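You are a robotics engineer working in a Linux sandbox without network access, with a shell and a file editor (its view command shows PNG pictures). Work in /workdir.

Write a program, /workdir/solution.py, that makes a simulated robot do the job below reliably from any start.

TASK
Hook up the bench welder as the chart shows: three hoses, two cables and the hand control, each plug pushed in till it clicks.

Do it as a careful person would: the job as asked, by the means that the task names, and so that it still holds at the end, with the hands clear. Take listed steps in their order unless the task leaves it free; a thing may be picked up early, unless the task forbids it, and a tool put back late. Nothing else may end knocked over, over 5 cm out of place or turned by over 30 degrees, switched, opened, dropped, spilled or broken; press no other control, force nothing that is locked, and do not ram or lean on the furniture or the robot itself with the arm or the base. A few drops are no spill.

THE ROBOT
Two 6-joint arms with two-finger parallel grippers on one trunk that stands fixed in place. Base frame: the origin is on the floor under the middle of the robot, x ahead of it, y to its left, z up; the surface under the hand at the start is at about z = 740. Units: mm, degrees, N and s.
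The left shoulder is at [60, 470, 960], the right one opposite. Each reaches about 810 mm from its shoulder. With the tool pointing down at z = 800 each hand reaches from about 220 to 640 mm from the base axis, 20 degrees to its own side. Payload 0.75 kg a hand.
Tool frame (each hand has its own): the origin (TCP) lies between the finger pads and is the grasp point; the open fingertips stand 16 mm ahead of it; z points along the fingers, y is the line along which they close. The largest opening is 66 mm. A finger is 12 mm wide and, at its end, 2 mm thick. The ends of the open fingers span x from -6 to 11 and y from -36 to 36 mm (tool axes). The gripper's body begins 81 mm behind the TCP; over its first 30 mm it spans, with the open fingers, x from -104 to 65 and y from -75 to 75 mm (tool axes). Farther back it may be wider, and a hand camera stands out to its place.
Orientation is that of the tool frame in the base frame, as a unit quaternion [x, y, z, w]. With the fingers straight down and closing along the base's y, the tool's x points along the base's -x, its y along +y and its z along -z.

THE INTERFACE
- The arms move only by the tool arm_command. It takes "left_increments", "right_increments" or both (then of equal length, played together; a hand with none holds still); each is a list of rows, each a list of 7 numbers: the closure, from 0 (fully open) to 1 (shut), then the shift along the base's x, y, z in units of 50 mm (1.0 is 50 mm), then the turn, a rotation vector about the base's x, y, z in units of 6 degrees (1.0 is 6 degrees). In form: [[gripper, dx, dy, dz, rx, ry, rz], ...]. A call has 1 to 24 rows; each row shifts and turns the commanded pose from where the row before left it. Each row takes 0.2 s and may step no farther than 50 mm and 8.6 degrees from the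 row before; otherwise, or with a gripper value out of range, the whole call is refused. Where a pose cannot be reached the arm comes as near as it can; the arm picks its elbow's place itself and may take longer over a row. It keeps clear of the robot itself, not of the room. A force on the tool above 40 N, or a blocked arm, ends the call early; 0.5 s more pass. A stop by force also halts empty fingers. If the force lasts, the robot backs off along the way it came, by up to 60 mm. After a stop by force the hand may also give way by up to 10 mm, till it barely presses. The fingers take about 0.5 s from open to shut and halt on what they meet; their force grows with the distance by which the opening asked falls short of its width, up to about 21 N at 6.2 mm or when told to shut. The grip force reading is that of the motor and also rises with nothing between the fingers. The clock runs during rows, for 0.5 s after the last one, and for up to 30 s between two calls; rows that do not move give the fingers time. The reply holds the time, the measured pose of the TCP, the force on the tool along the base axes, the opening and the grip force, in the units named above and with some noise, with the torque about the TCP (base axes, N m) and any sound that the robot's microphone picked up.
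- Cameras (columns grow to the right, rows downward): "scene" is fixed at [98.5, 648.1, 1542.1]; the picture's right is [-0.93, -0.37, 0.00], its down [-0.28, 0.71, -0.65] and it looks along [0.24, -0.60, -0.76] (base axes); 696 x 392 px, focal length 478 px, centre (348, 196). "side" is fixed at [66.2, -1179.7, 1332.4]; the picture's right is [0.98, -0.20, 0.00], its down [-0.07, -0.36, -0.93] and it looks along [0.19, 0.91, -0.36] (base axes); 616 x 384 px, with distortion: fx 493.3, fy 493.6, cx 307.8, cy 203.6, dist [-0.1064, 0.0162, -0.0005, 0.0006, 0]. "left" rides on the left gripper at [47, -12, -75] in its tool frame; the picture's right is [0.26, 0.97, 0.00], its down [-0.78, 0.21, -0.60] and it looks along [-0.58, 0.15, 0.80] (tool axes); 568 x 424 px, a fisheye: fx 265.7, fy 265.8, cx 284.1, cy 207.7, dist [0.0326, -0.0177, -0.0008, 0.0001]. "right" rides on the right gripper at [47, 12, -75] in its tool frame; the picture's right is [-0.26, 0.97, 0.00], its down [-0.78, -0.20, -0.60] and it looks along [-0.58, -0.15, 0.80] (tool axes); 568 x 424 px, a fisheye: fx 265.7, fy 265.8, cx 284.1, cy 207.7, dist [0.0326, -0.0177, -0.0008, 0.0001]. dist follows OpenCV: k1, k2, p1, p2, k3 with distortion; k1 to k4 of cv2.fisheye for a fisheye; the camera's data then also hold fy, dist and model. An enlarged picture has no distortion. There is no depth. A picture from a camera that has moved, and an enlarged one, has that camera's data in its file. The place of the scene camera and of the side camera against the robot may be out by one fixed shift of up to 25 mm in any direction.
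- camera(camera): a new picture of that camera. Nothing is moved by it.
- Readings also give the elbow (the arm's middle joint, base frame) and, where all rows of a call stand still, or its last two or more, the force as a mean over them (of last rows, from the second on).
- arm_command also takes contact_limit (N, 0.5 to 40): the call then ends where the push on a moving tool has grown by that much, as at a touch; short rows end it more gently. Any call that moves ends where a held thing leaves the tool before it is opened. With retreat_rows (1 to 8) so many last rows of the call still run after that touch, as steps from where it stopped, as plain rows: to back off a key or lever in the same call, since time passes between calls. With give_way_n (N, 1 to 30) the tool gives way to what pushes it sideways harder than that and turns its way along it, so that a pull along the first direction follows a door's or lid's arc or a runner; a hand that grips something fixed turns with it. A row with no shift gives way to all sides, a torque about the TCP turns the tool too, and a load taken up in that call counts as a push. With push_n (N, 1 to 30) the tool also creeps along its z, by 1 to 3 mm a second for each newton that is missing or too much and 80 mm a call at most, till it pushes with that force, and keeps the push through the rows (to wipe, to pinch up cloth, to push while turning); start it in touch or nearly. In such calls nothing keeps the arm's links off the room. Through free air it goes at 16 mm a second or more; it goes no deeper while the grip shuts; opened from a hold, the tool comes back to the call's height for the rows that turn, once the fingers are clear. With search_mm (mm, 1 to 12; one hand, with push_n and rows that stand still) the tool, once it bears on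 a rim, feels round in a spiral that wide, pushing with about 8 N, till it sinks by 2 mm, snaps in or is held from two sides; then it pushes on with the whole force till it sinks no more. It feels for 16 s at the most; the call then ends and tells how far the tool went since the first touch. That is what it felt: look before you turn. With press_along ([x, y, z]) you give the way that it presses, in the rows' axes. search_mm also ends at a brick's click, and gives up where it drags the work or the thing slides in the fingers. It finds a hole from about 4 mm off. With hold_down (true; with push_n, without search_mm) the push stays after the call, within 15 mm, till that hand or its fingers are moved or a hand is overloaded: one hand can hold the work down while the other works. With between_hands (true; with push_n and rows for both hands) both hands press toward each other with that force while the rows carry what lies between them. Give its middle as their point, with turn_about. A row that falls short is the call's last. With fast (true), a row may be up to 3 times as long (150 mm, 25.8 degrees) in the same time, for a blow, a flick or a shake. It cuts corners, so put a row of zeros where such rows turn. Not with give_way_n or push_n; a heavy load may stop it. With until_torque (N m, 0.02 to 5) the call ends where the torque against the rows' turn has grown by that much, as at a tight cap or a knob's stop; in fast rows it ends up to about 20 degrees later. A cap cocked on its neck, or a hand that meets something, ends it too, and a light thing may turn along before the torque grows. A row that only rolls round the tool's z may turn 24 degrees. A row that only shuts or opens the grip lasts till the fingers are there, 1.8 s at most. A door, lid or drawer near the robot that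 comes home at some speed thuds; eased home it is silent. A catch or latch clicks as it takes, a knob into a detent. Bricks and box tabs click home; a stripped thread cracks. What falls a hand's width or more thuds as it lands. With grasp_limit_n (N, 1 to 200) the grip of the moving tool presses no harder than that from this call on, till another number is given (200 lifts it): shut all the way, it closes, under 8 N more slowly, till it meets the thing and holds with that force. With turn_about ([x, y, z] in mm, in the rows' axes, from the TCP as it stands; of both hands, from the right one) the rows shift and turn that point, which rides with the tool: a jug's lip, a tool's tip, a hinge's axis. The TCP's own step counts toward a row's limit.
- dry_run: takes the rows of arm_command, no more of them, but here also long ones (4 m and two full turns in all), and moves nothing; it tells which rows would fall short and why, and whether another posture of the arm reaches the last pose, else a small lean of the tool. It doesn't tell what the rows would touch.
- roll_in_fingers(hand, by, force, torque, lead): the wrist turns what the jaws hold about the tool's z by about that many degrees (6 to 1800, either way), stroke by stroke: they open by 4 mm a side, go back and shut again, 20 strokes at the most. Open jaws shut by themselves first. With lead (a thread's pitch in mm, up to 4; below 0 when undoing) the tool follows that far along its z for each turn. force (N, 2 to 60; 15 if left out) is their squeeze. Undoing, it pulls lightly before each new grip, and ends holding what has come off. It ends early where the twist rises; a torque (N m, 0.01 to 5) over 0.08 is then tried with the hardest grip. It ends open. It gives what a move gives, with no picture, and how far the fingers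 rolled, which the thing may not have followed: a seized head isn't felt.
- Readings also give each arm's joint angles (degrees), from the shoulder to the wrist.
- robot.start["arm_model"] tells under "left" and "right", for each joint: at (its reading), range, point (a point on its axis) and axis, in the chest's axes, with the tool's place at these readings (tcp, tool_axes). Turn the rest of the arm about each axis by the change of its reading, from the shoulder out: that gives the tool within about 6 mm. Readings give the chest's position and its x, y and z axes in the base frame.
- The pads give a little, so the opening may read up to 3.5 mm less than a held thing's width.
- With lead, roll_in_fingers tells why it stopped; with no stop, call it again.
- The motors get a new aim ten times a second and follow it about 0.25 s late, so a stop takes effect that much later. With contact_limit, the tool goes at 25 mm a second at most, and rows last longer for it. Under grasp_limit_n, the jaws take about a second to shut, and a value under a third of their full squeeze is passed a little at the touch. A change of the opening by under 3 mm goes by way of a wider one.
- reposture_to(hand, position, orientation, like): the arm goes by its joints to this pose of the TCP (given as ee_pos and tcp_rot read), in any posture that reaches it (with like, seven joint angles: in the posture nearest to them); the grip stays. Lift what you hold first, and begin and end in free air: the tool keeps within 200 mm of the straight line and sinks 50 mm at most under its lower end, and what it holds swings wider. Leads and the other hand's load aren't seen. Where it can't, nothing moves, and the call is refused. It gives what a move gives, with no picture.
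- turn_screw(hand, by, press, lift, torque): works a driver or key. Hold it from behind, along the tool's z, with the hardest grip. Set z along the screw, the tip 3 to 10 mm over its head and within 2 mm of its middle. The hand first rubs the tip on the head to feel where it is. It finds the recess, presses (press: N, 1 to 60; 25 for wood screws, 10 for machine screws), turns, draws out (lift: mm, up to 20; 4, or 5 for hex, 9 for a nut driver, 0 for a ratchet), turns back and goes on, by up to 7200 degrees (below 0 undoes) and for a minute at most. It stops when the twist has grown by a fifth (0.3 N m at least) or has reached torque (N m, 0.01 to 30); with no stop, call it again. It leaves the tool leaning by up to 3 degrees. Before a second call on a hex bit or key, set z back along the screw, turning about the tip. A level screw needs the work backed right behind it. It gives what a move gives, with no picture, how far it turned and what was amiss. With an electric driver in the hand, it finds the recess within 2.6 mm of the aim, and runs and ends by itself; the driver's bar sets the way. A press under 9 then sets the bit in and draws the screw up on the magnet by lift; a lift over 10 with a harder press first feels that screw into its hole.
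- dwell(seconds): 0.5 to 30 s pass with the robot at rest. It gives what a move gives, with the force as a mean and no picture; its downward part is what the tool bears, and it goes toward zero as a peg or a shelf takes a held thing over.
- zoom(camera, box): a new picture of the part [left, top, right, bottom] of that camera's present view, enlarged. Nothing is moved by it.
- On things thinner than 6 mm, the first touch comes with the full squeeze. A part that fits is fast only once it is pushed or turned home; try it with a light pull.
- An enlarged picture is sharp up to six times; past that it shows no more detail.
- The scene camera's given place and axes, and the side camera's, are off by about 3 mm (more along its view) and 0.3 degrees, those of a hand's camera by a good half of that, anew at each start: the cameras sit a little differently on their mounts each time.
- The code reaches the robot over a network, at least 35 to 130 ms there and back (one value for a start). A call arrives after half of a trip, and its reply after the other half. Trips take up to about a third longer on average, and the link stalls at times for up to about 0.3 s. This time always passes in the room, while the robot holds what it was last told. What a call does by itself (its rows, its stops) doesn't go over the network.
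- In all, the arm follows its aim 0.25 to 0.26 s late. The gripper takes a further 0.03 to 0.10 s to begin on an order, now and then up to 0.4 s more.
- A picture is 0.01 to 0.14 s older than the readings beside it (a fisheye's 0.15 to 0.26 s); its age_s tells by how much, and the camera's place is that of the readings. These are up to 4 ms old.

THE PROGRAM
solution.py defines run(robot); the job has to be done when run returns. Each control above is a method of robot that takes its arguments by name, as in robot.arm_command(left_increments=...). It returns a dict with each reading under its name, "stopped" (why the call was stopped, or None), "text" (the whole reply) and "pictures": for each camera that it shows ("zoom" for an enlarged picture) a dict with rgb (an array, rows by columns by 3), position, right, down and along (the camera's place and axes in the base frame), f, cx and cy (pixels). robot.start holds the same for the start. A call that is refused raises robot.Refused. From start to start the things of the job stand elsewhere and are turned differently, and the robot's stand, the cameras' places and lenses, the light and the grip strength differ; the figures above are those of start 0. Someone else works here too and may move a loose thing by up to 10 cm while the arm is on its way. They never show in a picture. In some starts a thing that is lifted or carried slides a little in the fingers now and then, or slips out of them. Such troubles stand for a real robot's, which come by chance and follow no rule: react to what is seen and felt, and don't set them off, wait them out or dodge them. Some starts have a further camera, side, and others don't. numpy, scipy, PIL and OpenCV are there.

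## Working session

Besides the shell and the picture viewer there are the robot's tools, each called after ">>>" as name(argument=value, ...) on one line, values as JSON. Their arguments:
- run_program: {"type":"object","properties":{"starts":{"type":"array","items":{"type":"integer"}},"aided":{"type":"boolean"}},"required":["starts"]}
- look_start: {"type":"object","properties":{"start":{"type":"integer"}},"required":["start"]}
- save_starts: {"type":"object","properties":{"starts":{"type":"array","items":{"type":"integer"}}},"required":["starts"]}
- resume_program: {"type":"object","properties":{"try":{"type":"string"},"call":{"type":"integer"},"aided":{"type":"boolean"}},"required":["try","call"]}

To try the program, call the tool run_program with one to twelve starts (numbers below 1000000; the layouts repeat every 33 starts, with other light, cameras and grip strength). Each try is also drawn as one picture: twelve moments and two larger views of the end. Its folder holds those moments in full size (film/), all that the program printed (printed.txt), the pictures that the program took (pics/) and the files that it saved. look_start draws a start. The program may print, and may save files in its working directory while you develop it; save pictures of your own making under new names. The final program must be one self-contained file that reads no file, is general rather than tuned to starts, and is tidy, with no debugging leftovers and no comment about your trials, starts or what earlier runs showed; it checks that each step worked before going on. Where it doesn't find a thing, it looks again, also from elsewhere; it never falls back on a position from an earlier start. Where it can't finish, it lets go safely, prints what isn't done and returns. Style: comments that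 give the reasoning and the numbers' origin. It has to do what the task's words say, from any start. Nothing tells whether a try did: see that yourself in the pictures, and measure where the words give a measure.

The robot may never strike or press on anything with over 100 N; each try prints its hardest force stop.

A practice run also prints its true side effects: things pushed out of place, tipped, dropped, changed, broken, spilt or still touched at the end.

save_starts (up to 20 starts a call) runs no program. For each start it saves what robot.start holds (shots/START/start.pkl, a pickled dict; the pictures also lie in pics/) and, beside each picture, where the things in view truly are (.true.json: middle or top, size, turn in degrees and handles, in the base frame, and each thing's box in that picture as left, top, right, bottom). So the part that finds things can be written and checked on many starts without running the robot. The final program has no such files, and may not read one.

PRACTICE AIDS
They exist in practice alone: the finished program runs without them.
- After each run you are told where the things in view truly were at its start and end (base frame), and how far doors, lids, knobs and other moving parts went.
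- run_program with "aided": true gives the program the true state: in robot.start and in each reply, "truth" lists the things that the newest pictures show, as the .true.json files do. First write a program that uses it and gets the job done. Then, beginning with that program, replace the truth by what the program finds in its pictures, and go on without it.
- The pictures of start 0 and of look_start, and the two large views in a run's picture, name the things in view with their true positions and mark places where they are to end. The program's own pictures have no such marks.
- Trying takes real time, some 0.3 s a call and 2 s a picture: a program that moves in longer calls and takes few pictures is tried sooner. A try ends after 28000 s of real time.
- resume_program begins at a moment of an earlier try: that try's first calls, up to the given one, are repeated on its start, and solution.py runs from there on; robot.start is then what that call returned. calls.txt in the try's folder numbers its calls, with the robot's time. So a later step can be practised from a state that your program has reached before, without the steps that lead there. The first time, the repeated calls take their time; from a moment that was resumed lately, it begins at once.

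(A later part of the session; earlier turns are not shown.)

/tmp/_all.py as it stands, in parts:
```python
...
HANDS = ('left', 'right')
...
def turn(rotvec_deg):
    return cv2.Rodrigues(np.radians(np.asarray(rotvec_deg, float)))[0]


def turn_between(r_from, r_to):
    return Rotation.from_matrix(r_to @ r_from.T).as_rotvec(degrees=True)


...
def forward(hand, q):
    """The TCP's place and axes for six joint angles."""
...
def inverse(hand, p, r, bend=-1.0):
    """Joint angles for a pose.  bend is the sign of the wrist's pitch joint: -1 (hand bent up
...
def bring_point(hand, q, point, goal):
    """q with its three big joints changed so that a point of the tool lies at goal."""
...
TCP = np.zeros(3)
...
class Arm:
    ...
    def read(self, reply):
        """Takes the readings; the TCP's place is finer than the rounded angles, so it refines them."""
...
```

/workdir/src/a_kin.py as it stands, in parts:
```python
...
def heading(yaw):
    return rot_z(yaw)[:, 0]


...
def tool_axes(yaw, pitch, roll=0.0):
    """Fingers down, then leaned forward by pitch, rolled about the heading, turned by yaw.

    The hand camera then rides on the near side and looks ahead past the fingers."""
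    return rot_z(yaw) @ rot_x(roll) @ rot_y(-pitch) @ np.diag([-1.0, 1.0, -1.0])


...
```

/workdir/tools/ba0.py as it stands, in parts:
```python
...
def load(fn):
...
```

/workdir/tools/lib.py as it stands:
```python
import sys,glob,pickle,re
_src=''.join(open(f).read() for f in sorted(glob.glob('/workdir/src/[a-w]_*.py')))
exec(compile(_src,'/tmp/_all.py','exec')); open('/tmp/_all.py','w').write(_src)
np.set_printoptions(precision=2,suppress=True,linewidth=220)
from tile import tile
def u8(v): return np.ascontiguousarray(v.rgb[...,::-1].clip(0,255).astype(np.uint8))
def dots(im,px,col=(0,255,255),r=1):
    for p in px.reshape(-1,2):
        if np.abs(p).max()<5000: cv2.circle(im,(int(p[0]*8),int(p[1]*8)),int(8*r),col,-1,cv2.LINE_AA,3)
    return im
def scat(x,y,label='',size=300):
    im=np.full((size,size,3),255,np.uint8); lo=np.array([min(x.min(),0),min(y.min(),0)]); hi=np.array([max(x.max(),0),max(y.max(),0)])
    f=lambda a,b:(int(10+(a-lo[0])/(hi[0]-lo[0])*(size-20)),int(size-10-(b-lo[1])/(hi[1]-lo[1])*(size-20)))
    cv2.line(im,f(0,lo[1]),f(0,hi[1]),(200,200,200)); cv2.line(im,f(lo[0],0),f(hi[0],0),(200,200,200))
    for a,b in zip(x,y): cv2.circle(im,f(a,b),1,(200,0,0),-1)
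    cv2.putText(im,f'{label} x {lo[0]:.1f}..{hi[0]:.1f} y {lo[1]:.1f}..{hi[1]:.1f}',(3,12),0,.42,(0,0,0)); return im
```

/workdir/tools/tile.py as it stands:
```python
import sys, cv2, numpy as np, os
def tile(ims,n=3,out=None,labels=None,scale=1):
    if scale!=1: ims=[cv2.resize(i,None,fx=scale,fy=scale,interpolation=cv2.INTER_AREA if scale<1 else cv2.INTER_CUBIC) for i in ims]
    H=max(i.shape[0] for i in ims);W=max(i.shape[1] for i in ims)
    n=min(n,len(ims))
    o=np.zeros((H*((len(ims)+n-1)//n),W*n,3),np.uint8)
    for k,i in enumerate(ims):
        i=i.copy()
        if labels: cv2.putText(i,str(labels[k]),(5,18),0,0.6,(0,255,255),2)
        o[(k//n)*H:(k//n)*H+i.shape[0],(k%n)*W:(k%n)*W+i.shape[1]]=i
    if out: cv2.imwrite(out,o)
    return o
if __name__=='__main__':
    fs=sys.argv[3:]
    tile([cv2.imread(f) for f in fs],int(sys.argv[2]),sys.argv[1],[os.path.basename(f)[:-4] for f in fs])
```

View /workdir/v/a.png

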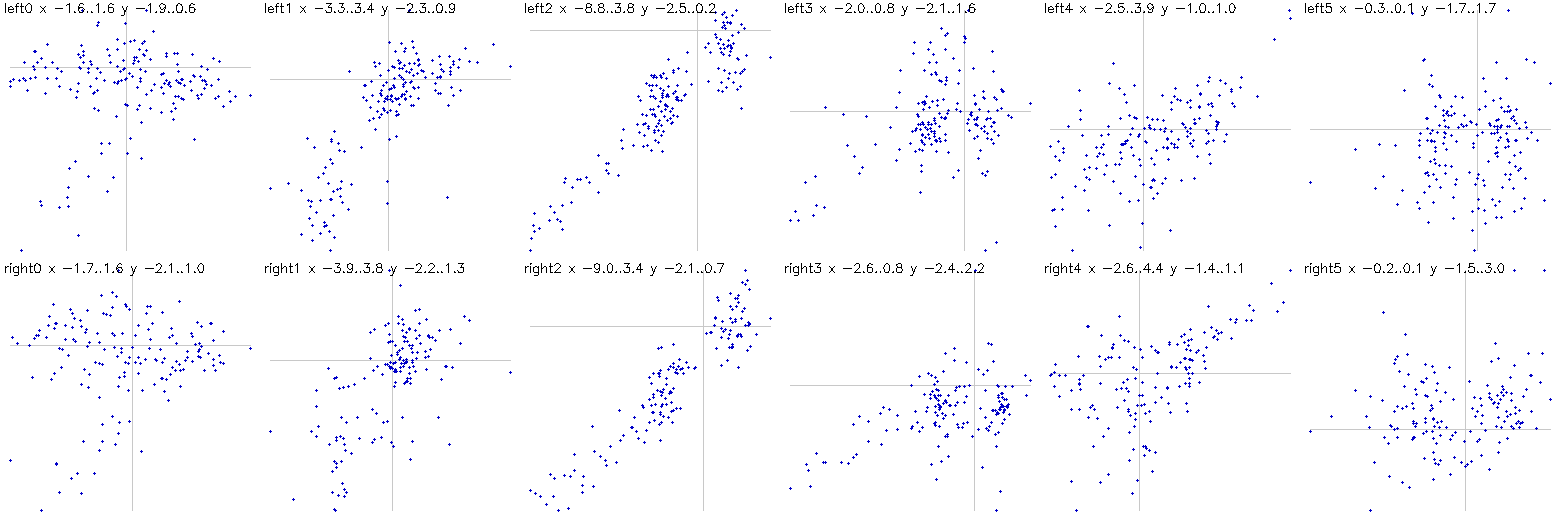

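```bash
cd /workdir/tools && cat > stiff2.py <<'EOF'
from lib import *
np.set_printoptions(precision=2, suppress=True, linewidth=250)
P,C=pickle.load(open(sys.argv[1],'rb'))
def jac(h,q):
    p,r=forward(h,q); J=[]
    for d in np.eye(6)*.01:
        p2,r2=forward(h,q+d); J.append(np.r_[(p2-p)/1000,np.radians(turn_between(r,r2))]/np.radians(.01))
    return np.array(J).T
cmd={}
want=[int(a) for a in sys.argv[2:]]
for n,(name,k,r) in enumerate(C,1):
    if name=='reposture_to': cmd[k['hand']]=[np.array(k['position']),Rotation.from_quat(k['orientation']).as_matrix()]
    if name=='arm_command':
        for h in HANDS:
            if h+'_increments' in k and h in cmd:
                for row in k[h+'_increments']: cmd[h]=[cmd[h][0]+50*np.array(row[1:4]),turn(6*np.array(row[4:]))@cmd[h][1]]
                q=bring_point(h,np.delete(r[h+'_joint angles'],2),TCP,np.array(r[h+'_ee_pos'])); aim=inverse(h,*cmd[h])
                w=np.r_[r.get(h+'_mean force',r[h+'_contact_force']),r[h+'_moment']]
                if any(a<=n<a+11 for a in want): print(n,h[0],'aim-q',aim-q,'tau',-jac(h,q).T@w,'q',q, 'M', w[3:])
EOF
python3 stiff2.py ../runs/020_start0/log.pkl 79 111 269 302 405
```

```text
79 l aim-q [-0.17  0.11 -1.03 -0.11  0.17  0.15] tau [ 0.36  0.51 -1.46 -0.21  0.75  0.06] q [ 46.59  24.89 122.29  93.8  -28.5  -60.4 ] M [ 0.18 -0.2   0.08]
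80 l aim-q [-0.13 -0.06 -0.79 -0.62  0.25  0.41] tau [ 0.53  0.43 -1.89 -0.32  0.88  0.03] q [ 46.05  25.37 121.41  94.2  -28.3  -61.3 ] M [ 0.18 -0.22  0.12]
81 l aim-q [-0.2  -0.08 -0.62 -1.24  0.34  0.92] tau [ 0.46 -0.14 -2.72 -0.5   0.83  0.03] q [ 45.25  25.92 120.11  95.3  -27.9  -63.1 ] M [ 0.2  -0.12  0.13]
82 l aim-q [-0.03  0.08 -1.08  0.12 -0.12 -0.64] tau [ 0.24  1.23 -1.4  -0.44  0.81 -0.16] q [ 44.44  26.2  119.66  94.1  -27.1  -62.3 ] M [ 0.13 -0.09  0.32]
83 l aim-q [-0.42  0.05 -1.09 -0.04 -0.16 -0.31] tau [ 0.15  0.7  -3.21 -0.53  0.64  0.07] q [ 44.5   26.47 119.17  95.   -27.5  -63.5 ] M [-0.11  0.06 -0.19]
84 l aim-q [-0.5   0.07 -1.34 -0.24  0.23 -0.81] tau [-0.13  1.71 -3.4  -0.85  1.17 -0.17] q [ 44.24  26.69 118.92  95.2  -27.1  -63.6 ] M [ 0.17 -0.09  0.37]
85 l aim-q [-0.77  0.11 -1.71 -0.07  0.3  -1.11] tau [-0.34  1.54 -5.88 -1.12  1.5   0.01] q [ 44.18  26.9  118.78  95.3  -27.   -63.9 ] M [ 0.24 -0.12  0.19]
86 l aim-q [-1.03  0.25 -2.03 -0.04  0.37 -1.13] tau [-0.77  0.82 -7.11 -1.38  1.43 -0.01] q [ 44.11  27.   118.59  95.8  -26.9  -64.5 ] M [ 0.27 -0.13  0.24]
87 l aim-q [-1.23  0.3  -2.13 -0.99  0.44 -0.75] tau [-0.77  1.42 -8.59 -1.71  1.75 -0.04] q [ 43.98  27.19 118.17  96.8  -26.8  -65.5 ] M [0.18 0.02 0.2 ]
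88 l aim-q [-1.33  0.25 -2.27 -1.43  0.4  -0.69] tau [-0.79  1.22 -8.65 -1.7   1.71 -0.03] q [ 43.76  27.5  117.79  97.3  -26.6  -66.2 ] M [0.15 0.01 0.17]
89 l aim-q [ 0.25  0.22 -0.16 -0.9  -0.43  0.54] tau [ 0.21  2.47  0.55 -0.06  0.29 -0.12] q [ 43.95  27.48 118.5   93.9  -27.1  -62.3 ] M [-0.22  0.32 -0.03]
111 l aim-q [-0.01  0.03 -0.91  1.15 -0.06 -1.09] tau [-0.05  0.36 -1.35  0.   -0.13  0.07] q [ 12.35  14.   145.74  20.3  -21.9  -14.8 ] M [ 0.06 -0.28 -0.04]
112 l aim-q [ 0.11  0.12 -1.05  0.43 -0.13 -0.23] tau [ 0.1   0.02 -2.02 -0.07 -0.54  0.05] q [ 12.07  14.34 145.08  21.3  -21.4  -16.  ] M [ 0.    0.07 -0.07]
113 l aim-q [-0.27  0.06 -0.98 -1.01 -0.12  0.71] tau [ 0.26 -0.2  -2.39 -0.12 -0.46  0.05] q [ 12.16  15.13 143.45  22.3  -20.6  -17.  ] M [ 0.06 -0.25 -0.01]
114 l aim-q [-0.06  0.13 -1.34  0.52  0.09 -0.61] tau [ 0.04  0.66 -2.67 -0.2  -0.61 -0.07] q [ 11.71  15.56 142.68  20.9  -20.2  -15.8 ] M [-0.02  0.01  0.08]
115 l aim-q [-0.    0.17 -1.37  1.19  0.03 -1.29] tau [-0.38  0.11 -3.96 -0.19 -0.93 -0.08] q [ 11.54  15.8  142.1   20.7  -19.8  -15.8 ] M [ 0.03 -0.34  0.14]
116 l aim-q [-0.02  0.27 -1.63  1.28 -0.04 -1.4 ] tau [ 0.18  0.85 -4.83 -0.26 -0.92 -0.01] q [ 11.43  15.99 141.74  20.7  -19.4  -15.9 ] M [ 0.06 -0.38  0.07]
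117 l aim-q [-0.13  0.37 -1.73  0.47 -0.51 -0.51] tau [-0.06  0.21 -6.2  -0.21 -1.56  0.06] q [ 11.43  16.16 141.22  21.6  -18.6  -17.  ] M [ 0.06 -0.18 -0.03]
118 l aim-q [-0.16  0.31 -2.    0.48 -1.01 -0.6 ] tau [-0.64  1.68 -6.66 -0.28 -1.88 -0.09] q [ 11.35  16.51 140.87  21.5  -18.2  -16.9 ] M [-0.01  0.3   0.1 ]
119 l aim-q [-0.25  0.5  -2.55  0.6  -0.68 -0.96] tau [-0.42  0.67 -8.84 -0.33 -2.41  0.  ] q [ 11.33  16.6  140.8   21.5  -18.2  -17.  ] M [0.05 0.   0.04]
120 l aim-q [-0.16  0.43 -2.42  0.62 -0.81 -1.  ] tau [-0.12  0.71 -8.77 -0.46 -2.31 -0.1 ] q [ 11.12  16.96 140.04  21.6  -17.3  -17.2 ] M [ 0.06 -0.12  0.18]
121 l aim-q [ 0.28  0.24  0.23 -0.18 -0.85  0.44] tau [ 0.05  2.25  2.02  0.04  0.72 -0.02] q [ 11.45  17.32 141.01  20.6  -20.3  -16.  ] M [-0.02  0.37  0.01]
269 l aim-q [-0.45 -0.3  -0.92 -0.19  0.02 -0.14] tau [ 0.6   0.12 -2.36 -0.41  1.11  0.07] q [ 57.66  36.88  98.43 118.2  -38.4  -78.5 ] M [-0.1   0.   -0.17]
270 l aim-q [-0.39 -0.29 -0.92 -0.51  0.29  0.08] tau [ 1.29 -0.28 -2.51 -0.45  1.49 -0.03] q [ 57.12  37.14  97.82 118.3  -38.4  -79.3 ] M [ 0.09 -0.08  0.11]
271 l aim-q [-0.53 -0.12 -1.29  0.12  0.09 -0.59] tau [ 0.62  0.1  -2.22 -0.52  1.35 -0.08] q [ 56.44  37.51  97.04 118.1  -37.9  -79.8 ] M [ 0.13 -0.05  0.22]
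272 l aim-q [-0.73 -0.08 -1.28 -0.58  0.22 -0.19] tau [ 0.9   0.15 -4.01 -0.74  2.33 -0.01] q [ 55.84  38.03  95.87 119.5  -37.8  -81.5 ] M [ 0.18 -0.21  0.16]
273 l aim-q [-0.73 -0.12 -1.35 -0.74  0.21 -0.22] tau [ 0.05  0.74 -2.88 -0.78  1.72 -0.14] q [ 55.52  38.3   95.45 119.4  -37.7  -82.  ] M [ 0.11 -0.02  0.27]
274 l aim-q [-0.88 -0.04 -1.55 -0.5   0.2  -0.75] tau [ 0.    0.47 -4.7  -1.02  2.4  -0.  ] q [ 55.37  38.46  95.17 119.6  -37.6  -82.  ] M [ 0.09 -0.11  0.08]
275 l aim-q [-1.12  0.03 -1.76 -0.69  0.28 -1.09] tau [-0.18  1.45 -5.69 -1.26  3.    0.  ] q [ 55.3   38.63  94.89 120.   -37.6  -82.2 ] M [-0.01 -0.04 -0.01]
276 l aim-q [-1.42  0.04 -1.72 -1.59  0.76 -0.64] tau [-0.77  1.44 -6.96 -1.72  3.44 -0.08] q [ 55.29  38.86  94.35 120.9  -38.   -83.2 ] M [-0.09  0.01  0.03]
277 l aim-q [-1.72  0.2  -2.04 -1.66  0.93 -0.79] tau [-0.64  1.45 -7.76 -1.91  3.86 -0.08] q [ 55.29  38.95  94.16 121.2  -38.1  -83.6 ] M [-0.1   0.05  0.02]
278 l aim-q [-1.87  0.19 -2.2  -1.52  1.   -0.84] tau [-1.4   1.81 -7.37 -1.94  3.84 -0.12] q [ 55.13  39.2   93.81 121.3  -38.1  -84.1 ] M [0.12 0.02 0.26]
279 l aim-q [-0.1  -1.64 -0.3   0.22  0.08  0.03] tau [-1.22 -1.26  2.53  0.35 -1.67 -0.05] q [ 55.32  38.81  95.19 118.   -37.5  -81.  ] M [0.17 0.04 0.21]
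302 r aim-q [-0.02  0.08 -1.   -0.19  0.3   0.13] tau [ 0.95 -0.04 -2.22 -0.57  1.43 -0.04] q [ 59.69  33.54 104.93 114.   -44.7  -58.5 ] M [-0.19 -0.09 -0.22]
303 r aim-q [-0.08 -0.01 -1.06 -0.11  0.25 -0.16] tau [ 0.76  0.45 -2.05 -0.6   1.49 -0.11] q [ 59.3   33.86 104.56 113.9  -44.4  -58.7 ] M [-0.15 -0.11 -0.28]
304 r aim-q [-0.21 -0.05 -1.12  0.24  0.26 -0.26] tau [ 0.83  0.01 -2.2  -0.66  1.38 -0.1 ] q [ 58.5   34.28 103.81 113.8  -44.   -59.6 ] M [-0.15 -0.05 -0.28]
305 r aim-q [-0.6  -0.03 -1.35  0.18  0.44 -0.84] tau [ 0.44  0.45 -3.03 -0.79  1.9  -0.02] q [ 57.96  34.67 103.21 113.9  -43.8  -60.  ] M [-0.26 -0.16 -0.25]
306 r aim-q [-0.51 -0.08 -1.23  0.    0.39 -0.44] tau [ 0.31  0.68 -3.47 -0.9   2.16 -0.04] q [ 57.5   34.88 102.75 114.1  -43.6  -60.8 ] M [-0.24 -0.25 -0.25]
307 r aim-q [-0.67 -0.09 -1.18 -1.1   0.44 -0.04] tau [-0.46  1.7  -3.68 -1.33  2.42 -0.21] q [ 57.3   35.06 102.34 115.   -43.5  -61.6 ] M [-0.23 -0.02 -0.5 ]
308 r aim-q [-1.03  0.02 -1.46 -1.31  0.58 -0.55] tau [-0.42  0.46 -5.61 -1.69  2.85 -0.06] q [ 57.29  35.12 102.27 115.   -43.5  -61.5 ] M [-0.31 -0.09 -0.35]
309 r aim-q [-1.35  0.12 -1.68 -1.46  0.72 -0.66] tau [-0.47  0.65 -6.68 -1.9   3.23  0.  ] q [ 57.26  35.2  102.14 115.2  -43.5  -61.8 ] M [-0.18 -0.08 -0.15]
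310 r aim-q [-1.66  0.14 -1.72 -1.91  0.96 -0.58] tau [-0.54  1.06 -7.89 -2.33  3.87 -0.03] q [ 57.21  35.35 101.81 115.7  -43.6  -62.3 ] M [-0.15  0.05 -0.19]
311 r aim-q [-1.91  0.17 -1.92 -1.95  1.1  -0.7 ] tau [-0.72  1.22 -8.96 -2.63  4.42 -0.  ] q [ 57.11  35.5  101.64 115.8  -43.6  -62.6 ] M [-0.23  0.07 -0.22]
312 r aim-q [ 0.19 -0.82  0.09 -0.78  0.61  0.43] tau [-1.29  1.47  1.97  0.22 -0.59 -0.09] q [ 57.39  35.52 102.23 113.9  -43.7  -60.2 ] M [-0.11  0.19 -0.26]
405 r aim-q [-0.24  0.26 -0.52 -0.69 -0.28  0.61] tau [-0.46 -0.12 -2.24 -0.1  -0.44  0.01] q [ 20.32  13.99 144.67  35.1  -23.8  -14.1 ] M [-0.06 -0.32 -0.04]
406 r aim-q [-0.22  0.38 -0.55 -0.72 -0.37  0.68] tau [-0.1  -0.11 -2.28 -0.16 -0.34  0.03] q [ 19.93  14.14 144.01  35.2  -23.3  -14.6 ] M [-0.1  -0.31 -0.05]
407 r aim-q [-0.15  0.54 -0.81 -0.32 -0.44  0.29] tau [ 0.07 -0.13 -2.18 -0.14 -0.27  0.06] q [ 19.28  14.64 142.84  35.   -22.5  -15.  ] M [-0.11 -0.31 -0.02]
408 r aim-q [-0.24  0.46 -1.18 -0.02 -0.58  0.15] tau [-0.42 -0.59 -3.73 -0.26 -0.93 -0.03] q [ 18.82  15.42 141.74  35.2  -21.6  -15.7 ] M [-0.05 -0.22 -0.09]
409 r aim-q [-0.24  0.41 -0.98 -0.38 -1.06  0.4 ] tau [ 0.1  -0.71 -4.35 -0.36 -0.91  0.01] q [ 18.61  15.74 140.95  35.7  -21.1  -16.3 ] M [-0.09 -0.24 -0.07]
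410 r aim-q [-0.4   0.52 -1.17 -1.34 -1.15  1.44] tau [-0.12 -0.23 -5.75 -0.38 -1.15  0.09] q [ 18.56  15.92 140.53  36.6  -21.   -17.7 ] M [-0.14 -0.25 -0.01]
411 r aim-q [-0.58  0.54 -1.49 -1.78 -0.66  1.61] tau [ 0.13  0.85 -6.65 -0.54 -1.07  0.04] q [ 18.55  16.18 140.26  37.   -20.9  -17.9 ] M [-0.14 -0.25 -0.07]
412 r aim-q [-0.54  0.64 -1.74 -1.5  -0.77  1.25] tau [-0.62  2.3  -7.18 -0.62 -1.37 -0.1 ] q [ 18.31  16.36 139.91  36.9  -20.2  -18.1 ] M [-0.09  0.04 -0.21]
413 r aim-q [-0.38  0.44 -1.77 -0.49 -1.44  0.25] tau [-0.61  1.52 -7.7  -0.69 -1.85 -0.18] q [ 17.95  16.85 139.33  36.1  -19.8  -17.5 ] M [ 0.06  0.29 -0.19]
414 r aim-q [-0.5   0.34 -1.95 -0.25 -1.14  0.27] tau [-0.72  0.42 -8.65 -0.55 -2.    0.02] q [ 17.89  17.24 138.9   36.5  -19.8  -18.1 ] M [-0.08 -0.1  -0.04]
415 r aim-q [ 0.5   0.58  0.   -0.19 -1.03  0.34] tau [ 0.21  2.47  0.55 -0.12  0.37 -0.1 ] q [ 18.11  17.67 139.81  32.6  -22.4  -13.5 ] M [ 0.03  0.47 -0.1 ]
```

```bash
cd /workdir && cat > /tmp/exp1.py <<'EOF'
import numpy as np
np.set_printoptions(precision=1, suppress=True, linewidth=200)
def run(robot):
    s = robot.start
    hand = 'left' if s['left_opening'] < 23 else 'right'
    p0 = np.array(s[hand+'_ee_pos']); y = p0[1]
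    yaw = -2.2 if y > 300 else -0.5 if y > 0 else -8 if y > -300 else -0.5
    yaw += 1.0 if hand == 'left' else 0.8
    inward = np.array([np.cos(np.radians(yaw)), np.sin(np.radians(yaw)), 0])
    def show(tag, r):
        print(tag, r['t'], np.array(r[hand+'_ee_pos'])-p0, r[hand+'_contact_force'], r[hand+'_moment'], r[hand+'_joint angles'], r.get('heard'), r['stopped'])
    show('start', s)
    for k in range(3):
        r = robot.arm_command(**{hand+'_increments': [[1,0,0,0,0,0,0]]*20}, push_n=18, press_along=inward.tolist(), give_way_n=2)
        show('give', r); print([l for l in r['text'].split('\n')][-3:])
        if r.get('heard'): break
EOF
cp /tmp/exp1.py solution.py
```

```text
(no output)
```

>>> resume_program(try="020_start0", call=82)

```text
start 0: the program ran to its end; ended at 133 s after 3 calls; force stops 0; side effects: tig block cold plug is still touched; picture: runs/022_start0/film.png
truly, at the start (base frame, mm): blue hose middle [330.0, 251.0, 744.0]; blue plug middle [395.0, 331.0, 748.0], turned -78.0 degrees; blue plug middle [422.0, 204.0, 748.0], turned -78.0 degrees; red hose middle [271.0, 234.0, 744.0]; red plug middle [356.0, 385.0, 748.0], turned -76.0 degrees; red plug middle [416.0, 140.0, 748.0], turned -76.0 degrees; green hose middle [314.0, -14.0, 744.0]; green plug middle [392.0, 41.0, 747.0], turned -91.0 degrees; green plug middle [391.0, -72.0, 747.0], turned -91.0 degrees; black cable middle [239.0, -51.0, 744.0]; black plug middle [336.0, 83.0, 751.0], turned -80.0 degrees; black plug middle [374.0, -145.0, 751.0], turned -80.0 degrees; yellow cable middle [299.0, -366.0, 745.0]; yellow plug middle [360.0, -278.0, 751.0], turned -75.0 degrees; yellow plug middle [396.0, -411.0, 751.0], turned -75.0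 degrees; grey lead middle [252.0, -236.0, 745.0]
truly, at the end (base frame, mm): blue hose middle [370.0, 281.0, 780.0]; blue plug middle [444.0, 349.0, 793.0], turned -92.0 degrees; blue plug middle [452.0, 215.0, 792.0], turned -89.0 degrees; red hose middle [271.0, 234.0, 744.0]; red plug middle [356.0, 385.0, 748.0], turned -76.0 degrees; red plug middle [416.0, 140.0, 748.0], turned -76.0 degrees; green hose middle [314.0, -14.0, 744.0]; green plug middle [392.0, 41.0, 747.0], turned -91.0 degrees; black cable middle [239.0, -51.0, 744.0]; black plug middle [336.0, 83.0, 751.0], turned -80.0 degrees; black plug middle [374.0, -145.0, 751.0], turned -80.0 degrees; yellow cable middle [299.0, -366.0, 745.0]; yellow plug middle [360.0, -278.0, 751.0], turned -75.0 degrees; yellow plug middle [396.0, -411.0, 751.0], turned -75.0 degrees; grey lead middle [252.0, -236.0, 745.0]; grey plug middle [367.0, -197.0, 749.0], turned -83.0 degrees
start 118.8 [0. 0. 0.] [-16.4, 7.3, 8.5] [0.14, -0.07, 0.41] [45.0, 26.2, 0.0, 120.2, 94.8, -27.1, -62.3] None None
give 123.4 [10.3  0.3 -2.1] [-25.5, 8.1, 5.8] [0.2, 0.04, 0.25] [43.4, 27.1, 0.0, 118.1, 98.7, -25.4, -68.7] None None
["left joints allow a turn about the tool's z of: [100.0, -240.0]", 'chest position: [-0.5, 0.2, 959.9]', 'chest axes: [[1.0, 0.0, 0.0006], [0.0, 1.0, -0.0001], [-0.0006, 0.0001, 1.0]]']
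give 128.0 [11.   0.  -1.7] [-25.4, 8.4, 7.2] [0.07, 0.21, 0.3] [43.3, 27.1, 0.0, 118.0, 98.7, -25.3, -68.7] None None
["left joints allow a turn about the tool's z of: [100.0, -240.0]", 'chest position: [-0.5, 0.2, 959.9]', 'chest axes: [[1.0, 0.0, 0.0006], [0.0, 1.0, -0.0002], [-0.0006, 0.0002, 1.0]]']
give 132.6 [11.6  0.  -1.9] [-27.1, 10.1, 6.7] [0.1, 0.13, 0.24] [43.2, 27.1, 0.0, 117.9, 98.7, -25.2, -68.7] None None
["left joints allow a turn about the tool's z of: [100.0, -240.0]", 'chest position: [-0.5, 0.2, 959.9]', 'chest axes: [[1.0, 0.0, 0.0006], [0.0, 1.0, -0.0002], [-0.0006, 0.0002, 1.0]]']
```

```bash
cd /workdir && ls runs | head -40 | tr '\n' ' '; for r in 008 009 010; do echo "== $r"; cut -c1-260 runs/${r}_start0/printed.txt | tail -25; done
```

```text
003_start0 004_start0 005_start0 006_start0 006_start14 006_start5 007_start0 007_start5 008_start0 009_start0 010_start0 011_start0 012_start0 012_start5 013_start0 014_start0 015_start0 015_start5 016_start0 017_start0 018_start0 018_start3 019_start13 019_start19 019_start24 019_start29 019_start31 019_start8 020_start0 021_start0 022_start0 == 008
left_contact_force: [-1.5, 0.3, 0.6]
left_mean force: [-1.86, -0.02, 1.1]
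left_moment: [0.14, -0.26, -0.01]
left_opening: 15.0
left_finger_force: 20.9
left_joint angles: [39.6, 25.7, 0.0, 141.1, 69.4, -32.9, -25.1]
left_elbow: [200.1, 352.1, 1205.0]
right_ee_pos: [262.5, -122.4, 1074.0]
right_tcp_rot: [0.0, 1.0, -0.007, -0.002]
right_contact_force: [-0.2, -0.2, -0.4]
right_mean force: [0.21, 0.13, 0.24]
right_moment: [0.03, 0.04, 0.03]
right_opening: 66.0
right_finger_force: 0.0
right_joint angles: [59.9, 9.1, 0.0, 75.7, -0.2, 96.0, 59.8]
right_elbow: [109.8, -379.1, 1244.9]
left joints allow a turn about the tool's z of: [150.0, -200.0]
chest position: [-0.1, 0.1, 959.9]
chest axes: [[1.0, 0.0, 0.0001], [0.0, 1.0, 0.0001], [-0.0001, -0.0001, 1.0]]
stops so far: 3, the hardest at 44 N
[{'name': 'blue plug', 'centre': [394.0, 336.0, 748.0], 'size': [16.0, 16.0, 57.0], 'yaw': -76.0, 'tilt': 90, 'foot_top_z': [740.0, 756.0]}, {'name': 'blue plug', 'centre': [422.0, 204.0, 748.0], 'size': [16.0, 16.0, 57.0], 'yaw': -78.0, 'tilt': 90, 'foot_top_
 left t 18.4 p [354.6 340.8 804.4] err [-19.67   0.84  17.94] rerr [-0.3   0.45 -0.33] F [ 4.7  -4.18 -6.92] q [ 42.9  13.1   0.  145.3  87.2 -32.  -42.2] op 14.9 21.0 None {'stops so far': '3, the hardest at 44 N'}
[{'name': 'blue plug', 'centre': [371.0, 339.0, 795.0], 'size': [16.0, 16.0, 57.0], 'yaw': -76.0, 'tilt': 90, 'foot_top_z': [787.0, 803.0]}, {'name': 'blue plug', 'centre': [414.0, 205.0, 748.0], 'size': [16.0, 16.0, 57.0], 'yaw': -83.0, 'tilt': 90, 'foot_top_
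       [-0.15,  0.98,  0.13],
       [-0.65,  0.  , -0.76]]))
== 009
 left t 13.4 p [376.3 338.  804.5] err [ 3.   0.1 -4.2] rerr [ 0.07  0.12 -0.21] F [ 5.06 -4.04 -6.64] q [ 40.3  15.    0.  141.1  89.7 -31.3 -47.3] op 14.7 21.2 None {}
    [([387.0, 335.0, 795.0], -77.0, 90, [787.0, 803.0]), ([422.0, 201.0, 748.0], -83.0, 90, [738.0, 758.0])] [380.61 326.3  810.86]
 left t 15.1 p [400.4 356.  801.1] err [ 1.09 -1.92 -5.22] rerr [-0.14  0.6  -0.26] F [ 4.72 -3.52 -6.28] q [ 27.4  14.2   0.  143.5  53.4 -20.2 -34.8] op 14.7 21.0 None {}
fix left t 16.4 p [399.  358.4 806.5] err [ 0.77 -1.43 -5.04] rerr [-0.2   0.72 -0.13] F [ 6.15 -3.1  -6.62] q [ 27.4  12.8   0.  144.1  54.9 -20.3 -36.1] op 14.7 21.4 None {}
    [([410.0, 353.0, 797.0], -91.0, 89, [789.0, 805.0]), ([415.0, 208.0, 748.0], -101.0, 90, [738.0, 759.0])] [404.1  347.22 813.18]
 left t 17.9 p [404.3 358.  807.5] err [0. 0. 0.] rerr [0. 0. 0.] F [ 3.4 -2.7 -2.2] q [ 26.9  13.2   0.  143.3  54.7 -20.  -36.3] op 14.7 21.1 stopped in row 2 (left hand): the force on the tool changed by as much as was asked; the commanded pose now lies on 
stopped in row 2 (left hand): the force on the tool changed by as much as was asked; the commanded pose now lies on the row's line, as far along as the tool got
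    [([416.0, 352.0, 798.0], -91.0, 90, [790.0, 806.0]), ([415.0, 209.0, 748.0], -102.0, 90, [737.0, 759.0])] [409.38 346.78 814.27]
 left t 24.4 p [440.2 354.2 803.5] err [0. 0. 0.] rerr [0. 0. 0.] F [-12.19   2.65   3.42] q [ 24.1  17.3   0.  135.4  63.  -16.2 -48.5] op 14.7 21.0 stopped in row 4 (left hand): it sank and bears again, or is held from two sides; the commanded pose is now th
_ee_pos: [262.5, -122.4, 1074.0]
right_tcp_rot: [0.0, 1.0, -0.007, -0.002]
right_contact_force: [0.1, 0.5, -0.2]
right_mean force: [0.18, 0.06, 0.17]
right_moment: [0.05, 0.05, -0.01]
right_opening: 66.0
right_finger_force: 0.1
right_joint angles: [59.9, 9.1, 0.0, 75.7, -0.2, 96.0, 59.8]
right_elbow: [109.8, -379.1, 1244.9]
left joints allow a turn about the tool's z of: [130.0, -220.0]
the left tool went since the first touch: [6.7, -0.4, -1.5]
chest position: [-0.3, -0.0, 959.9]
chest axes: [[1.0, 0.0, 0.0003], [0.0, 1.0, 0.0001], [-0.0003, -0.0001, 1.0]]
heard: snap
stopped in row 4 (left hand): it sank and bears again, or is held from two sides; the commanded pose is now the measured one
    [([450.0, 349.0, 795.0], -92.0, 91, [786.0, 803.0]), ([415.0, 209.0, 748.0], -105.0, 90, [738.0, 759.0])] [445.25 343.11 810.64]
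== 010
 left t 88.4 p [448.2 357.2 797.8] err [14.4  2.3  4.2] rerr [-0.14 -0.63  0.67] F [ 7.78 -2.17 -2.08] q [ 23.2  19.2   0.  135.   53.4 -17.7 -38.6] op 14.2 20.4 None {}
 left t 89.6 p [448.  357.3 797.9] err [14.2  2.4  4.3] rerr [-0.14 -0.63  0.67] F [ 7.94 -2.31 -2.06] q [ 23.2  19.2   0.  135.   53.4 -17.7 -38.6] op 14.2 21.2 None {}
   >> [449.0, 352.0, 795.0] -107.0 167 [765.0, 825.0] None None
fix left t 90.8 p [429.2 354.7 797.9] err [14.4  2.2  4.3] rerr [-0.04 -0.74  0.71] F [ 7.68 -2.35 -2.38] q [ 25.2  17.7   0.  138.4  52.5 -19.6 -35.6] op 14.2 20.5 None {}
   >> [431.0, 349.0, 795.0] -107.0 167 [765.0, 825.0] None None
OFF (0, 0)
PUSH left t 94.6 p [451.9 350.5 794.8] err [37.1 -2.   1.2] rerr [-0.49  0.48  0.44] F [-17.4    4.09  10.78] q [ 23.5  20.2   0.  133.1  57.7 -16.1 -42.5] op 14.2 21.2 None {}
   >> [452.0, 346.0, 792.0] -107.0 165 [762.0, 822.0] None None
 left t 95.8 p [448.5 352.5 797.7] err [14.6  2.   2.9] rerr [-0.1  -0.63  0.56] F [ 7.49 -2.27 -2.07] q [ 24.   19.5   0.  134.5  55.5 -17.9 -40. ] op 14.2 20.7 None {}
pull left t 97.1 p [444.  352.4 797.9] err [14.1  1.9  3.1] rerr [-0.11 -0.74  0.56] F [ 8.05 -2.48 -2.46] q [ 24.4  19.1   0.  135.4  54.8 -18.3 -38.9] op 14.2 20.8 None {}
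   >> [445.0, 347.0, 795.0] -107.0 167 [765.0, 825.0] None None
pull left t 98.3 p [439.9 352.9 798.1] err [14.   2.4  3.3] rerr [-0.07 -0.63  0.45] F [ 7.62 -1.68 -3.27] q [ 24.6  18.7   0.  136.2  54.2 -18.6 -38.2] op 14.2 21.3 None {}
   >> [441.0, 347.0, 795.0] -107.0 167 [765.0, 825.0] None None
pull left t 99.5 p [436.5 353.3 798.2] err [14.6  2.8  3.4] rerr [-0.03 -0.63  0.71] F [ 8.04 -2.56 -2.59] q [ 24.9  18.3   0.  136.8  54.1 -18.9 -37.8] op 14.2 21.1 None {}
   >> [438.0, 348.0, 795.0] -107.0 167 [765.0, 825.0] None None
pull left t 100.7 p [433.2 352.9 798.1] err [15.3  2.4  3.3] rerr [-0.07 -0.73  0.45] F [ 8.34 -2.45 -2.17] q [ 25.2  18.1   0.  137.5  53.2 -19.3 -36.6] op 14.2 20.9 None {}
   >> [434.0, 347.0, 795.0] -107.0 167 [765.0, 825.0] None None
pull left t 101.9 p [427.6 353.  798.4] err [13.7  2.5  3.6] rerr [ 0.08 -0.74  0.38] F [ 7.38 -1.74 -3.54] q [ 25.7  17.5   0.  138.6  53.2 -19.7 -36.2] op 14.2 20.8 None {}
   >> [429.0, 347.0, 796.0] -107.0 167 [766.0, 826.0] None None
pull left t 103.1 p [423.7 353.  798.1] err [13.8  2.5  3.3] rerr [-0.04 -0.74  0.71] F [ 7.61 -2.63 -2.36] q [ 26.1  17.3   0.  139.3  53.  -20.1 -35.3] op 14.2 21.7 None {}
   >> [425.0, 347.0, 795.0] -107.0 167 [765.0, 825.0] None None
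pull left t 104.3 p [419.9 354.5 798.2] err [14.   4.   3.4] rerr [-0.04 -0.74  0.71] F [ 7.45 -2.44 -2.51] q [ 26.1  16.9   0.  140.1  51.9 -20.5 -34.1] op 14.2 20.7 None {}
   >> [421.0, 349.0, 795.0] -107.0 167 [765.0, 825.0] None None
pull left t 105.4 p [415.9 353.7 798.5] err [14.   3.2  3.7] rerr [ 0.04 -0.74  0.49] F [ 7.75 -2.58 -3.06] q [ 26.7  16.5   0.  140.8  51.9 -20.9 -33.7] op 14.2 21.4 None {}
   >> [417.0, 348.0, 796.0] -107.0 167 [766.0, 826.0] None None
```

```bash
cd /workdir && cat > tools/mkexp.py <<'EOF'
from lib import *
# usage: mkexp.py try body.py  -> solution.py with the commanded poses of the log embedded
P,C=pickle.load(open('/workdir/runs/%s/log.pkl'%sys.argv[1],'rb'))
cmd={};table={}
for n,(name,k,r) in enumerate(C,1):
    if name=='reposture_to': cmd[k['hand']]=[np.array(k['position']),Rotation.from_quat(k['orientation']).as_matrix()]
    if name=='arm_command':
        for h in HANDS:
            if h+'_increments' in k and h in cmd:
                for row in k[h+'_increments']: cmd[h]=[cmd[h][0]+50*np.array(row[1:4]),turn(6*np.array(row[4:]))@cmd[h][1]]
                table[n]=(h,r['t'],[round(float(v),4) for v in inverse(h,*cmd[h])])
offs={h:[round(float(v),3) for v in [p for p in P if p['hand']==h][-1]['offset']] for h in HANDS}
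open('/workdir/solution.py','w').write(open('/workdir/src/a_kin.py').read()+'\nAIMS=%r\nOFFS=%r\n'%(table,offs)+open(sys.argv[2]).read())
EOF
cat > /tmp/exp2.py <<'EOF'
np.set_printoptions(precision=1, suppress=True, linewidth=220)
GIVE = np.array([1.25, 0.22, 0.2, 0.9, 0.33, 1.0])
def run(robot):
    s = robot.start
    n = min(AIMS, key=lambda n: abs(AIMS[n][1] - s['t'])); hand, _, aim0 = AIMS[n]; aim0 = np.array(aim0); off = np.array(OFFS[hand])
    def rq(r): return bring_point(hand, np.delete(r[hand+'_joint angles'], 2), TCP0, np.array(r[hand+'_ee_pos']))
    TCP0 = np.zeros(3)
    q0 = rq(s); p0, r0 = forward(hand, q0 + off); y = p0[1]
    inward = heading(-2.2 if y > 300 else -0.5 if y > 0 else -8 if y > -300 else -0.5)
    point = np.array([25, 0, -11.5]) @ tool_axes(0, 42)
    def place(q):
        p, r = forward(hand, q + off); return p + r @ point
    J = np.array([(place(q0 + d) - place(q0)) / 1000 / np.radians(.01) for d in np.eye(6) * .01])
    lead = GIVE * (J @ inward)
    print('call', n, 'lead/N', lead * 10, 'aim-q', aim0 - q0)
    state = [aim0]
    def go(aim, tag):
        rows = []
        k = int(np.linalg.norm(forward(hand, aim)[0] - forward(hand, state[0])[0]) / 15) + 1
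        for a in [state[0] + (aim - state[0]) * (i + 1) / k for i in range(k)] + [aim] * 2:
            (pa, ra), (pb, rb) = forward(hand, state[0]), forward(hand, a); state[0] = a
            rows.append([1.0, *map(float, (pb - pa) / 50), *map(float, turn_between(ra, rb) / 6)])
        r = robot.arm_command(**{hand + '_increments': rows}); q = rq(r)
        w = np.r_[r[hand+'_mean force'], r[hand+'_moment']]
        print(tag, place(q) - place(q0), 'rot', turn_between(r0, forward(hand, q + off)[1]), 'F', w[:3], 'M', 10 * w[3:], 'aim-q', aim - q, r.get('heard'), r['stopped'])
        return r
    for F in range(3, 28, 3):
        r = go(aim0 + F * lead, F)
        if r.get('heard') or r['stopped']: break
EOF
cd tools && python3 mkexp.py 020_start0 /tmp/exp2.py
```

```text
(no output)
```

>>> resume_program(try="020_start0", call=82)

```text
start 0: the program ran to its end; ended at 128 s after 8 calls; force stops 0; side effects: tig block cold plug is still touched; picture: runs/023_start0/film.png
truly, at the start (base frame, mm): blue hose middle [330.0, 251.0, 744.0]; blue plug middle [395.0, 331.0, 748.0], turned -78.0 degrees; blue plug middle [422.0, 204.0, 748.0], turned -78.0 degrees; red hose middle [271.0, 234.0, 744.0]; red plug middle [356.0, 385.0, 748.0], turned -76.0 degrees; red plug middle [416.0, 140.0, 748.0], turned -76.0 degrees; green hose middle [314.0, -14.0, 744.0]; green plug middle [392.0, 41.0, 747.0], turned -91.0 degrees; green plug middle [391.0, -72.0, 747.0], turned -91.0 degrees; black cable middle [239.0, -51.0, 744.0]; black plug middle [336.0, 83.0, 751.0], turned -80.0 degrees; black plug middle [374.0, -145.0, 751.0], turned -80.0 degrees; yellow cable middle [299.0, -366.0, 745.0]; yellow plug middle [360.0, -278.0, 751.0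], turned -75.0 degrees; yellow plug middle [396.0, -411.0, 751.0], turned -75.0 degrees; grey lead middle [252.0, -236.0, 745.0]
truly, at the end (base frame, mm): blue hose middle [371.0, 283.0, 787.0]; blue plug middle [444.0, 349.0, 793.0], turned -92.0 degrees; blue plug middle [457.0, 216.0, 795.0], turned -93.0 degrees; red hose middle [271.0, 234.0, 744.0]; red plug middle [356.0, 385.0, 748.0], turned -76.0 degrees; red plug middle [416.0, 140.0, 748.0], turned -76.0 degrees; green hose middle [314.0, -14.0, 744.0]; green plug middle [392.0, 41.0, 747.0], turned -91.0 degrees; black cable middle [239.0, -51.0, 744.0]; black plug middle [336.0, 83.0, 751.0], turned -80.0 degrees; black plug middle [374.0, -145.0, 751.0], turned -80.0 degrees; yellow cable middle [299.0, -366.0, 745.0]; yellow plug middle [360.0, -278.0, 751.0], turned -75.0 degrees; yellow plug middle [396.0, -411.0, 751.0], turned -75.0 degrees; grey lead middle [252.0, -236.0, 745.0]; grey plug middle [367.0, -197.0, 749.0], turned -83.0 degrees
call 82 lead/N [-3.2 -0.3 -0.6 -0.6 -0.3  0. ] aim-q [-0.7  0.1 -1.6 -0.6 -0.1 -0.6]
3 [3.9 0.7 0.3] rot [ 0.3 -0.2 -0.2] F [-11.1   4.8   2.3] M [ 1.2 -0.2  2.4] aim-q [-1.2 -0.3 -1.3 -0.6 -0.2  0.1] None None
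6 [6.6 0.8 1. ] rot [ 0.3 -0.5 -0.4] F [-10.6   2.8   0.8] M [1.3 0.7 0.4] aim-q [-1.8 -0.4 -1.3 -0.1 -0.5 -0.1] None None
9 [7.5 1.  1.1] rot [ 0.4 -0.4 -0.5] F [-10.7  -0.4  -1. ] M [-1.2  2.  -2. ] aim-q [-2.7 -0.6 -1.3 -0.5 -0.7  0.4] None None
12 [7.9 0.9 1.2] rot [ 0.5 -0.1 -0.5] F [-15.4  -0.1  -0.6] M [1.2 0.5 0.5] aim-q [-3.5 -0.6 -1.2 -1.8 -0.9  1.7] None None
15 [9.4 1.  2. ] rot [ 0.2 -0.3 -0.3] F [-16.8  -2.2  -0.5] M [1.2 1.6 0.6] aim-q [-4.3 -0.7 -1.3 -1.4 -1.1  1. ] None None
18 [10.6  1.2  2.7] rot [-0.  -0.5 -0.2] F [-17.1  -3.7  -1.4] M [-2.   4.3 -0.9] aim-q [-5.2 -0.8 -1.5 -1.2 -1.2  0.5] None None
21 [12.1  1.3  3.4] rot [ 0.3 -0.6 -0.5] F [-18.8  -5.1  -3.4] M [ 0.6  1.6 -1. ] aim-q [-6.  -0.9 -1.4 -1.4 -1.3  1.2] None None
24 [14.1  1.   3.7] rot [-0.1 -0.7 -0.5] F [-19.4  -7.9  -3.6] M [0.  2.1 0.4] aim-q [-6.6 -1.  -1.5 -1.  -1.7  0.7] snap None
```

```bash
cd /workdir && python3 - <<'EOF'
s=open('/tmp/exp2.py').read()
s=s.replace("GIVE = np.array([1.25, 0.22, 0.2, 0.9, 0.33, 1.0])","GIVE = np.array([0.8, 0.2, 0.2, 0.7, 0.3, 1.0])")
s=s.replace("""        print(tag, place(q) - place(q0), 'rot', turn_between(r0, forward(hand, q + off)[1]), 'F', w[:3], 'M', 10 * w[3:], 'aim-q', aim - q, r.get('heard'), r['stopped'])""",
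"""        pp, rr = forward(hand, q)
        JJ = np.array([np.r_[(forward(hand, q + d)[0] - pp) / 1000, np.radians(turn_between(rr, forward(hand, q + d)[1]))] / np.radians(.01) for d in np.eye(6) * .01])
        print(tag, place(q) - place(q0), 'F', w[:3], 'aim-q', aim - q, 'tau', -JJ @ w, r.get('heard'), r['stopped'])""")
s=s.replace("range(3, 28, 3)","range(0, 31, 3)")
s+="""
    qh = rq(r)
    for f in (0.6, 0.3, 0):
        go(qh + f * (state[0] - qh if f == 0.6 else top - qh) + (1 - f) * np.array([0, -0.3, -0.5, 0, 0, 0]), 'back') if (f != 0.6 or (top := state[0].copy()) is not None) else 0
"""
open('/tmp/exp2.py','w').write(s)
EOF
cd tools && python3 mkexp.py 020_start0 /tmp/exp2.py
```

```text
(no output)
```

>>> resume_program(try="020_start0", call=114)

```text
start 0: the program ran to its end; ended at 176 s after 14 calls; force stops 0; side effects: tig cooler return plug is still touched; picture: runs/024_start0/film.png
truly, at the start (base frame, mm): blue hose middle [330.0, 251.0, 744.0]; blue plug middle [395.0, 331.0, 748.0], turned -78.0 degrees; blue plug middle [422.0, 204.0, 748.0], turned -78.0 degrees; red hose middle [271.0, 234.0, 744.0]; red plug middle [356.0, 385.0, 748.0], turned -76.0 degrees; red plug middle [416.0, 140.0, 748.0], turned -76.0 degrees; green hose middle [314.0, -14.0, 744.0]; green plug middle [392.0, 41.0, 747.0], turned -91.0 degrees; green plug middle [391.0, -72.0, 747.0], turned -91.0 degrees; black cable middle [239.0, -51.0, 744.0]; black plug middle [336.0, 83.0, 751.0], turned -80.0 degrees; black plug middle [374.0, -145.0, 751.0], turned -80.0 degrees; yellow cable middle [299.0, -366.0, 745.0]; yellow plug middle [360.0, -278.0, 751.0], turned -75.0 degrees; yellow plug middle [396.0, -411.0, 751.0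], turned -75.0 degrees; grey lead middle [252.0, -236.0, 745.0]
truly, at the end (base frame, mm): blue hose middle [369.0, 282.0, 784.0]; blue plug middle [444.0, 349.0, 793.0], turned -92.0 degrees; blue plug middle [451.0, 215.0, 794.0], turned -90.0 degrees; red hose middle [321.0, 286.0, 760.0]; red plug middle [450.0, 411.0, 796.0], turned -92.0 degrees; red plug middle [417.0, 138.0, 748.0], turned -96.0 degrees; green hose middle [314.0, -14.0, 744.0]; green plug middle [392.0, 41.0, 747.0], turned -91.0 degrees; green plug middle [391.0, -72.0, 747.0], turned -91.0 degrees; black cable middle [239.0, -51.0, 744.0]; black plug middle [374.0, -145.0, 751.0], turned -80.0 degrees; yellow cable middle [299.0, -366.0, 745.0]; yellow plug middle [360.0, -278.0, 751.0], turned -75.0 degrees; yellow plug middle [396.0, -411.0, 751.0], turned -75.0 degrees; grey lead middle [252.0, -236.0, 745.0]; grey plug middle [367.0, -197.0, 749.0], turned -83.0 degrees
call 113 lead/N [-0.4 -0.3 -0.9 -0.1 -0.5  0. ] aim-q [ 0.2 -0.4 -0.2  0.5 -0.4 -0.4]
0 [ 0.2 -0.1  0. ] F [-9.7  1.8  3.5] aim-q [ 0.2 -0.4 -0.2  0.4 -0.4 -0.4] tau [ 0.2  0.1 -3.1 -0.1 -0.6  0. ] None None
3 [ 1.8 -0.1 -0.1] F [-7.5  1.2  2.4] aim-q [ 0.1 -0.6  0.  -0.1 -1.2  0.1] tau [-0.  -0.4 -2.8 -0.1 -0.9  0. ] None None
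6 [ 2.1 -0.2 -0. ] F [-6.8 -0.1 -1.2] aim-q [ 0.1 -0.7 -0.1  0.3 -1.5 -0.1] tau [-0.3 -1.6 -3.2 -0.2 -1.2 -0.1] None None
9 [ 2.2 -0.1 -0. ] F [-9.6  0.9  0.3] aim-q [-0.1 -0.8 -0.3 -0.4 -1.6  0.6] tau [-0.3 -1.7 -4.4 -0.1 -1.7  0.1] None None
12 [ 3.  -0.3  0.3] F [-9.9  0.1 -1.1] aim-q [-0.2 -0.9 -0.5 -0.4 -1.8  0.3] tau [-0.5 -2.4 -4.9 -0.2 -2.1 -0.1] None None
15 [ 3.4 -0.3  0.2] F [-13.7   0.5  -4. ] aim-q [-0.3 -1.  -0.6 -0.4 -2.1  0.5] tau [-0.6 -3.6 -6.7 -0.2 -2.5  0. ] None None
18 [ 3.9 -0.3  0.7] F [-15.9  -0.7  -3. ] aim-q [-0.1 -1.1 -0.9  1.1 -2.3 -0.7] tau [-1.  -3.5 -7.3 -0.2 -2.8 -0.1] None None
21 [ 4.7 -0.1  1. ] F [-17.5   0.4  -3.3] aim-q [-0.2 -1.2 -1.1  1.  -2.3 -0.7] tau [-0.8 -4.  -8.2 -0.1 -3.1  0.1] None None
24 [ 5.1 -0.1  1.2] F [-20.3   1.2  -0.4] aim-q [-0.4 -1.4 -1.3  0.6 -2.3 -0.3] tau [-0.7 -3.7 -9.2 -0.2 -3.5  0.1] None None
27 [ 6.3 -0.2  1.9] F [-20.8   0.3  -4.3] aim-q [-0.5 -1.5 -1.3  0.4 -2.6  0.1] tau [ -1.1  -5.3 -10.3  -0.2  -4.2   0.1] None None
30 [ 6.8 -0.3  2.2] F [-21.4   0.3  -5.7] aim-q [-0.8 -1.6 -1.5 -0.8 -2.7  0.8] tau [ -1.1  -5.7 -10.6  -0.2  -4.1   0.1] None None
back [ 7.1 -0.4  2.3] F [-18.    0.9  -1.2] aim-q [-0.5 -1.1 -1.  -0.6 -1.6  0.4] tau [-0.6 -3.1 -7.8 -0.2 -2.7  0.1] None None
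back [ 7.3 -0.3  1.9] F [-16.1   2.    2.3] aim-q [-0.2 -0.7 -0.6 -0.3 -1.3  0.1] tau [ 0.1 -1.3 -6.1 -0.4 -1.7 -0.1] None None
back [ 7.3 -0.2  1.6] F [-12.8   2.3   4.6] aim-q [ 0.  -0.3 -0.1 -0.8 -0.8  0.5] tau [ 0.2  0.1 -4.  -0.2 -0.8  0. ] None None
```

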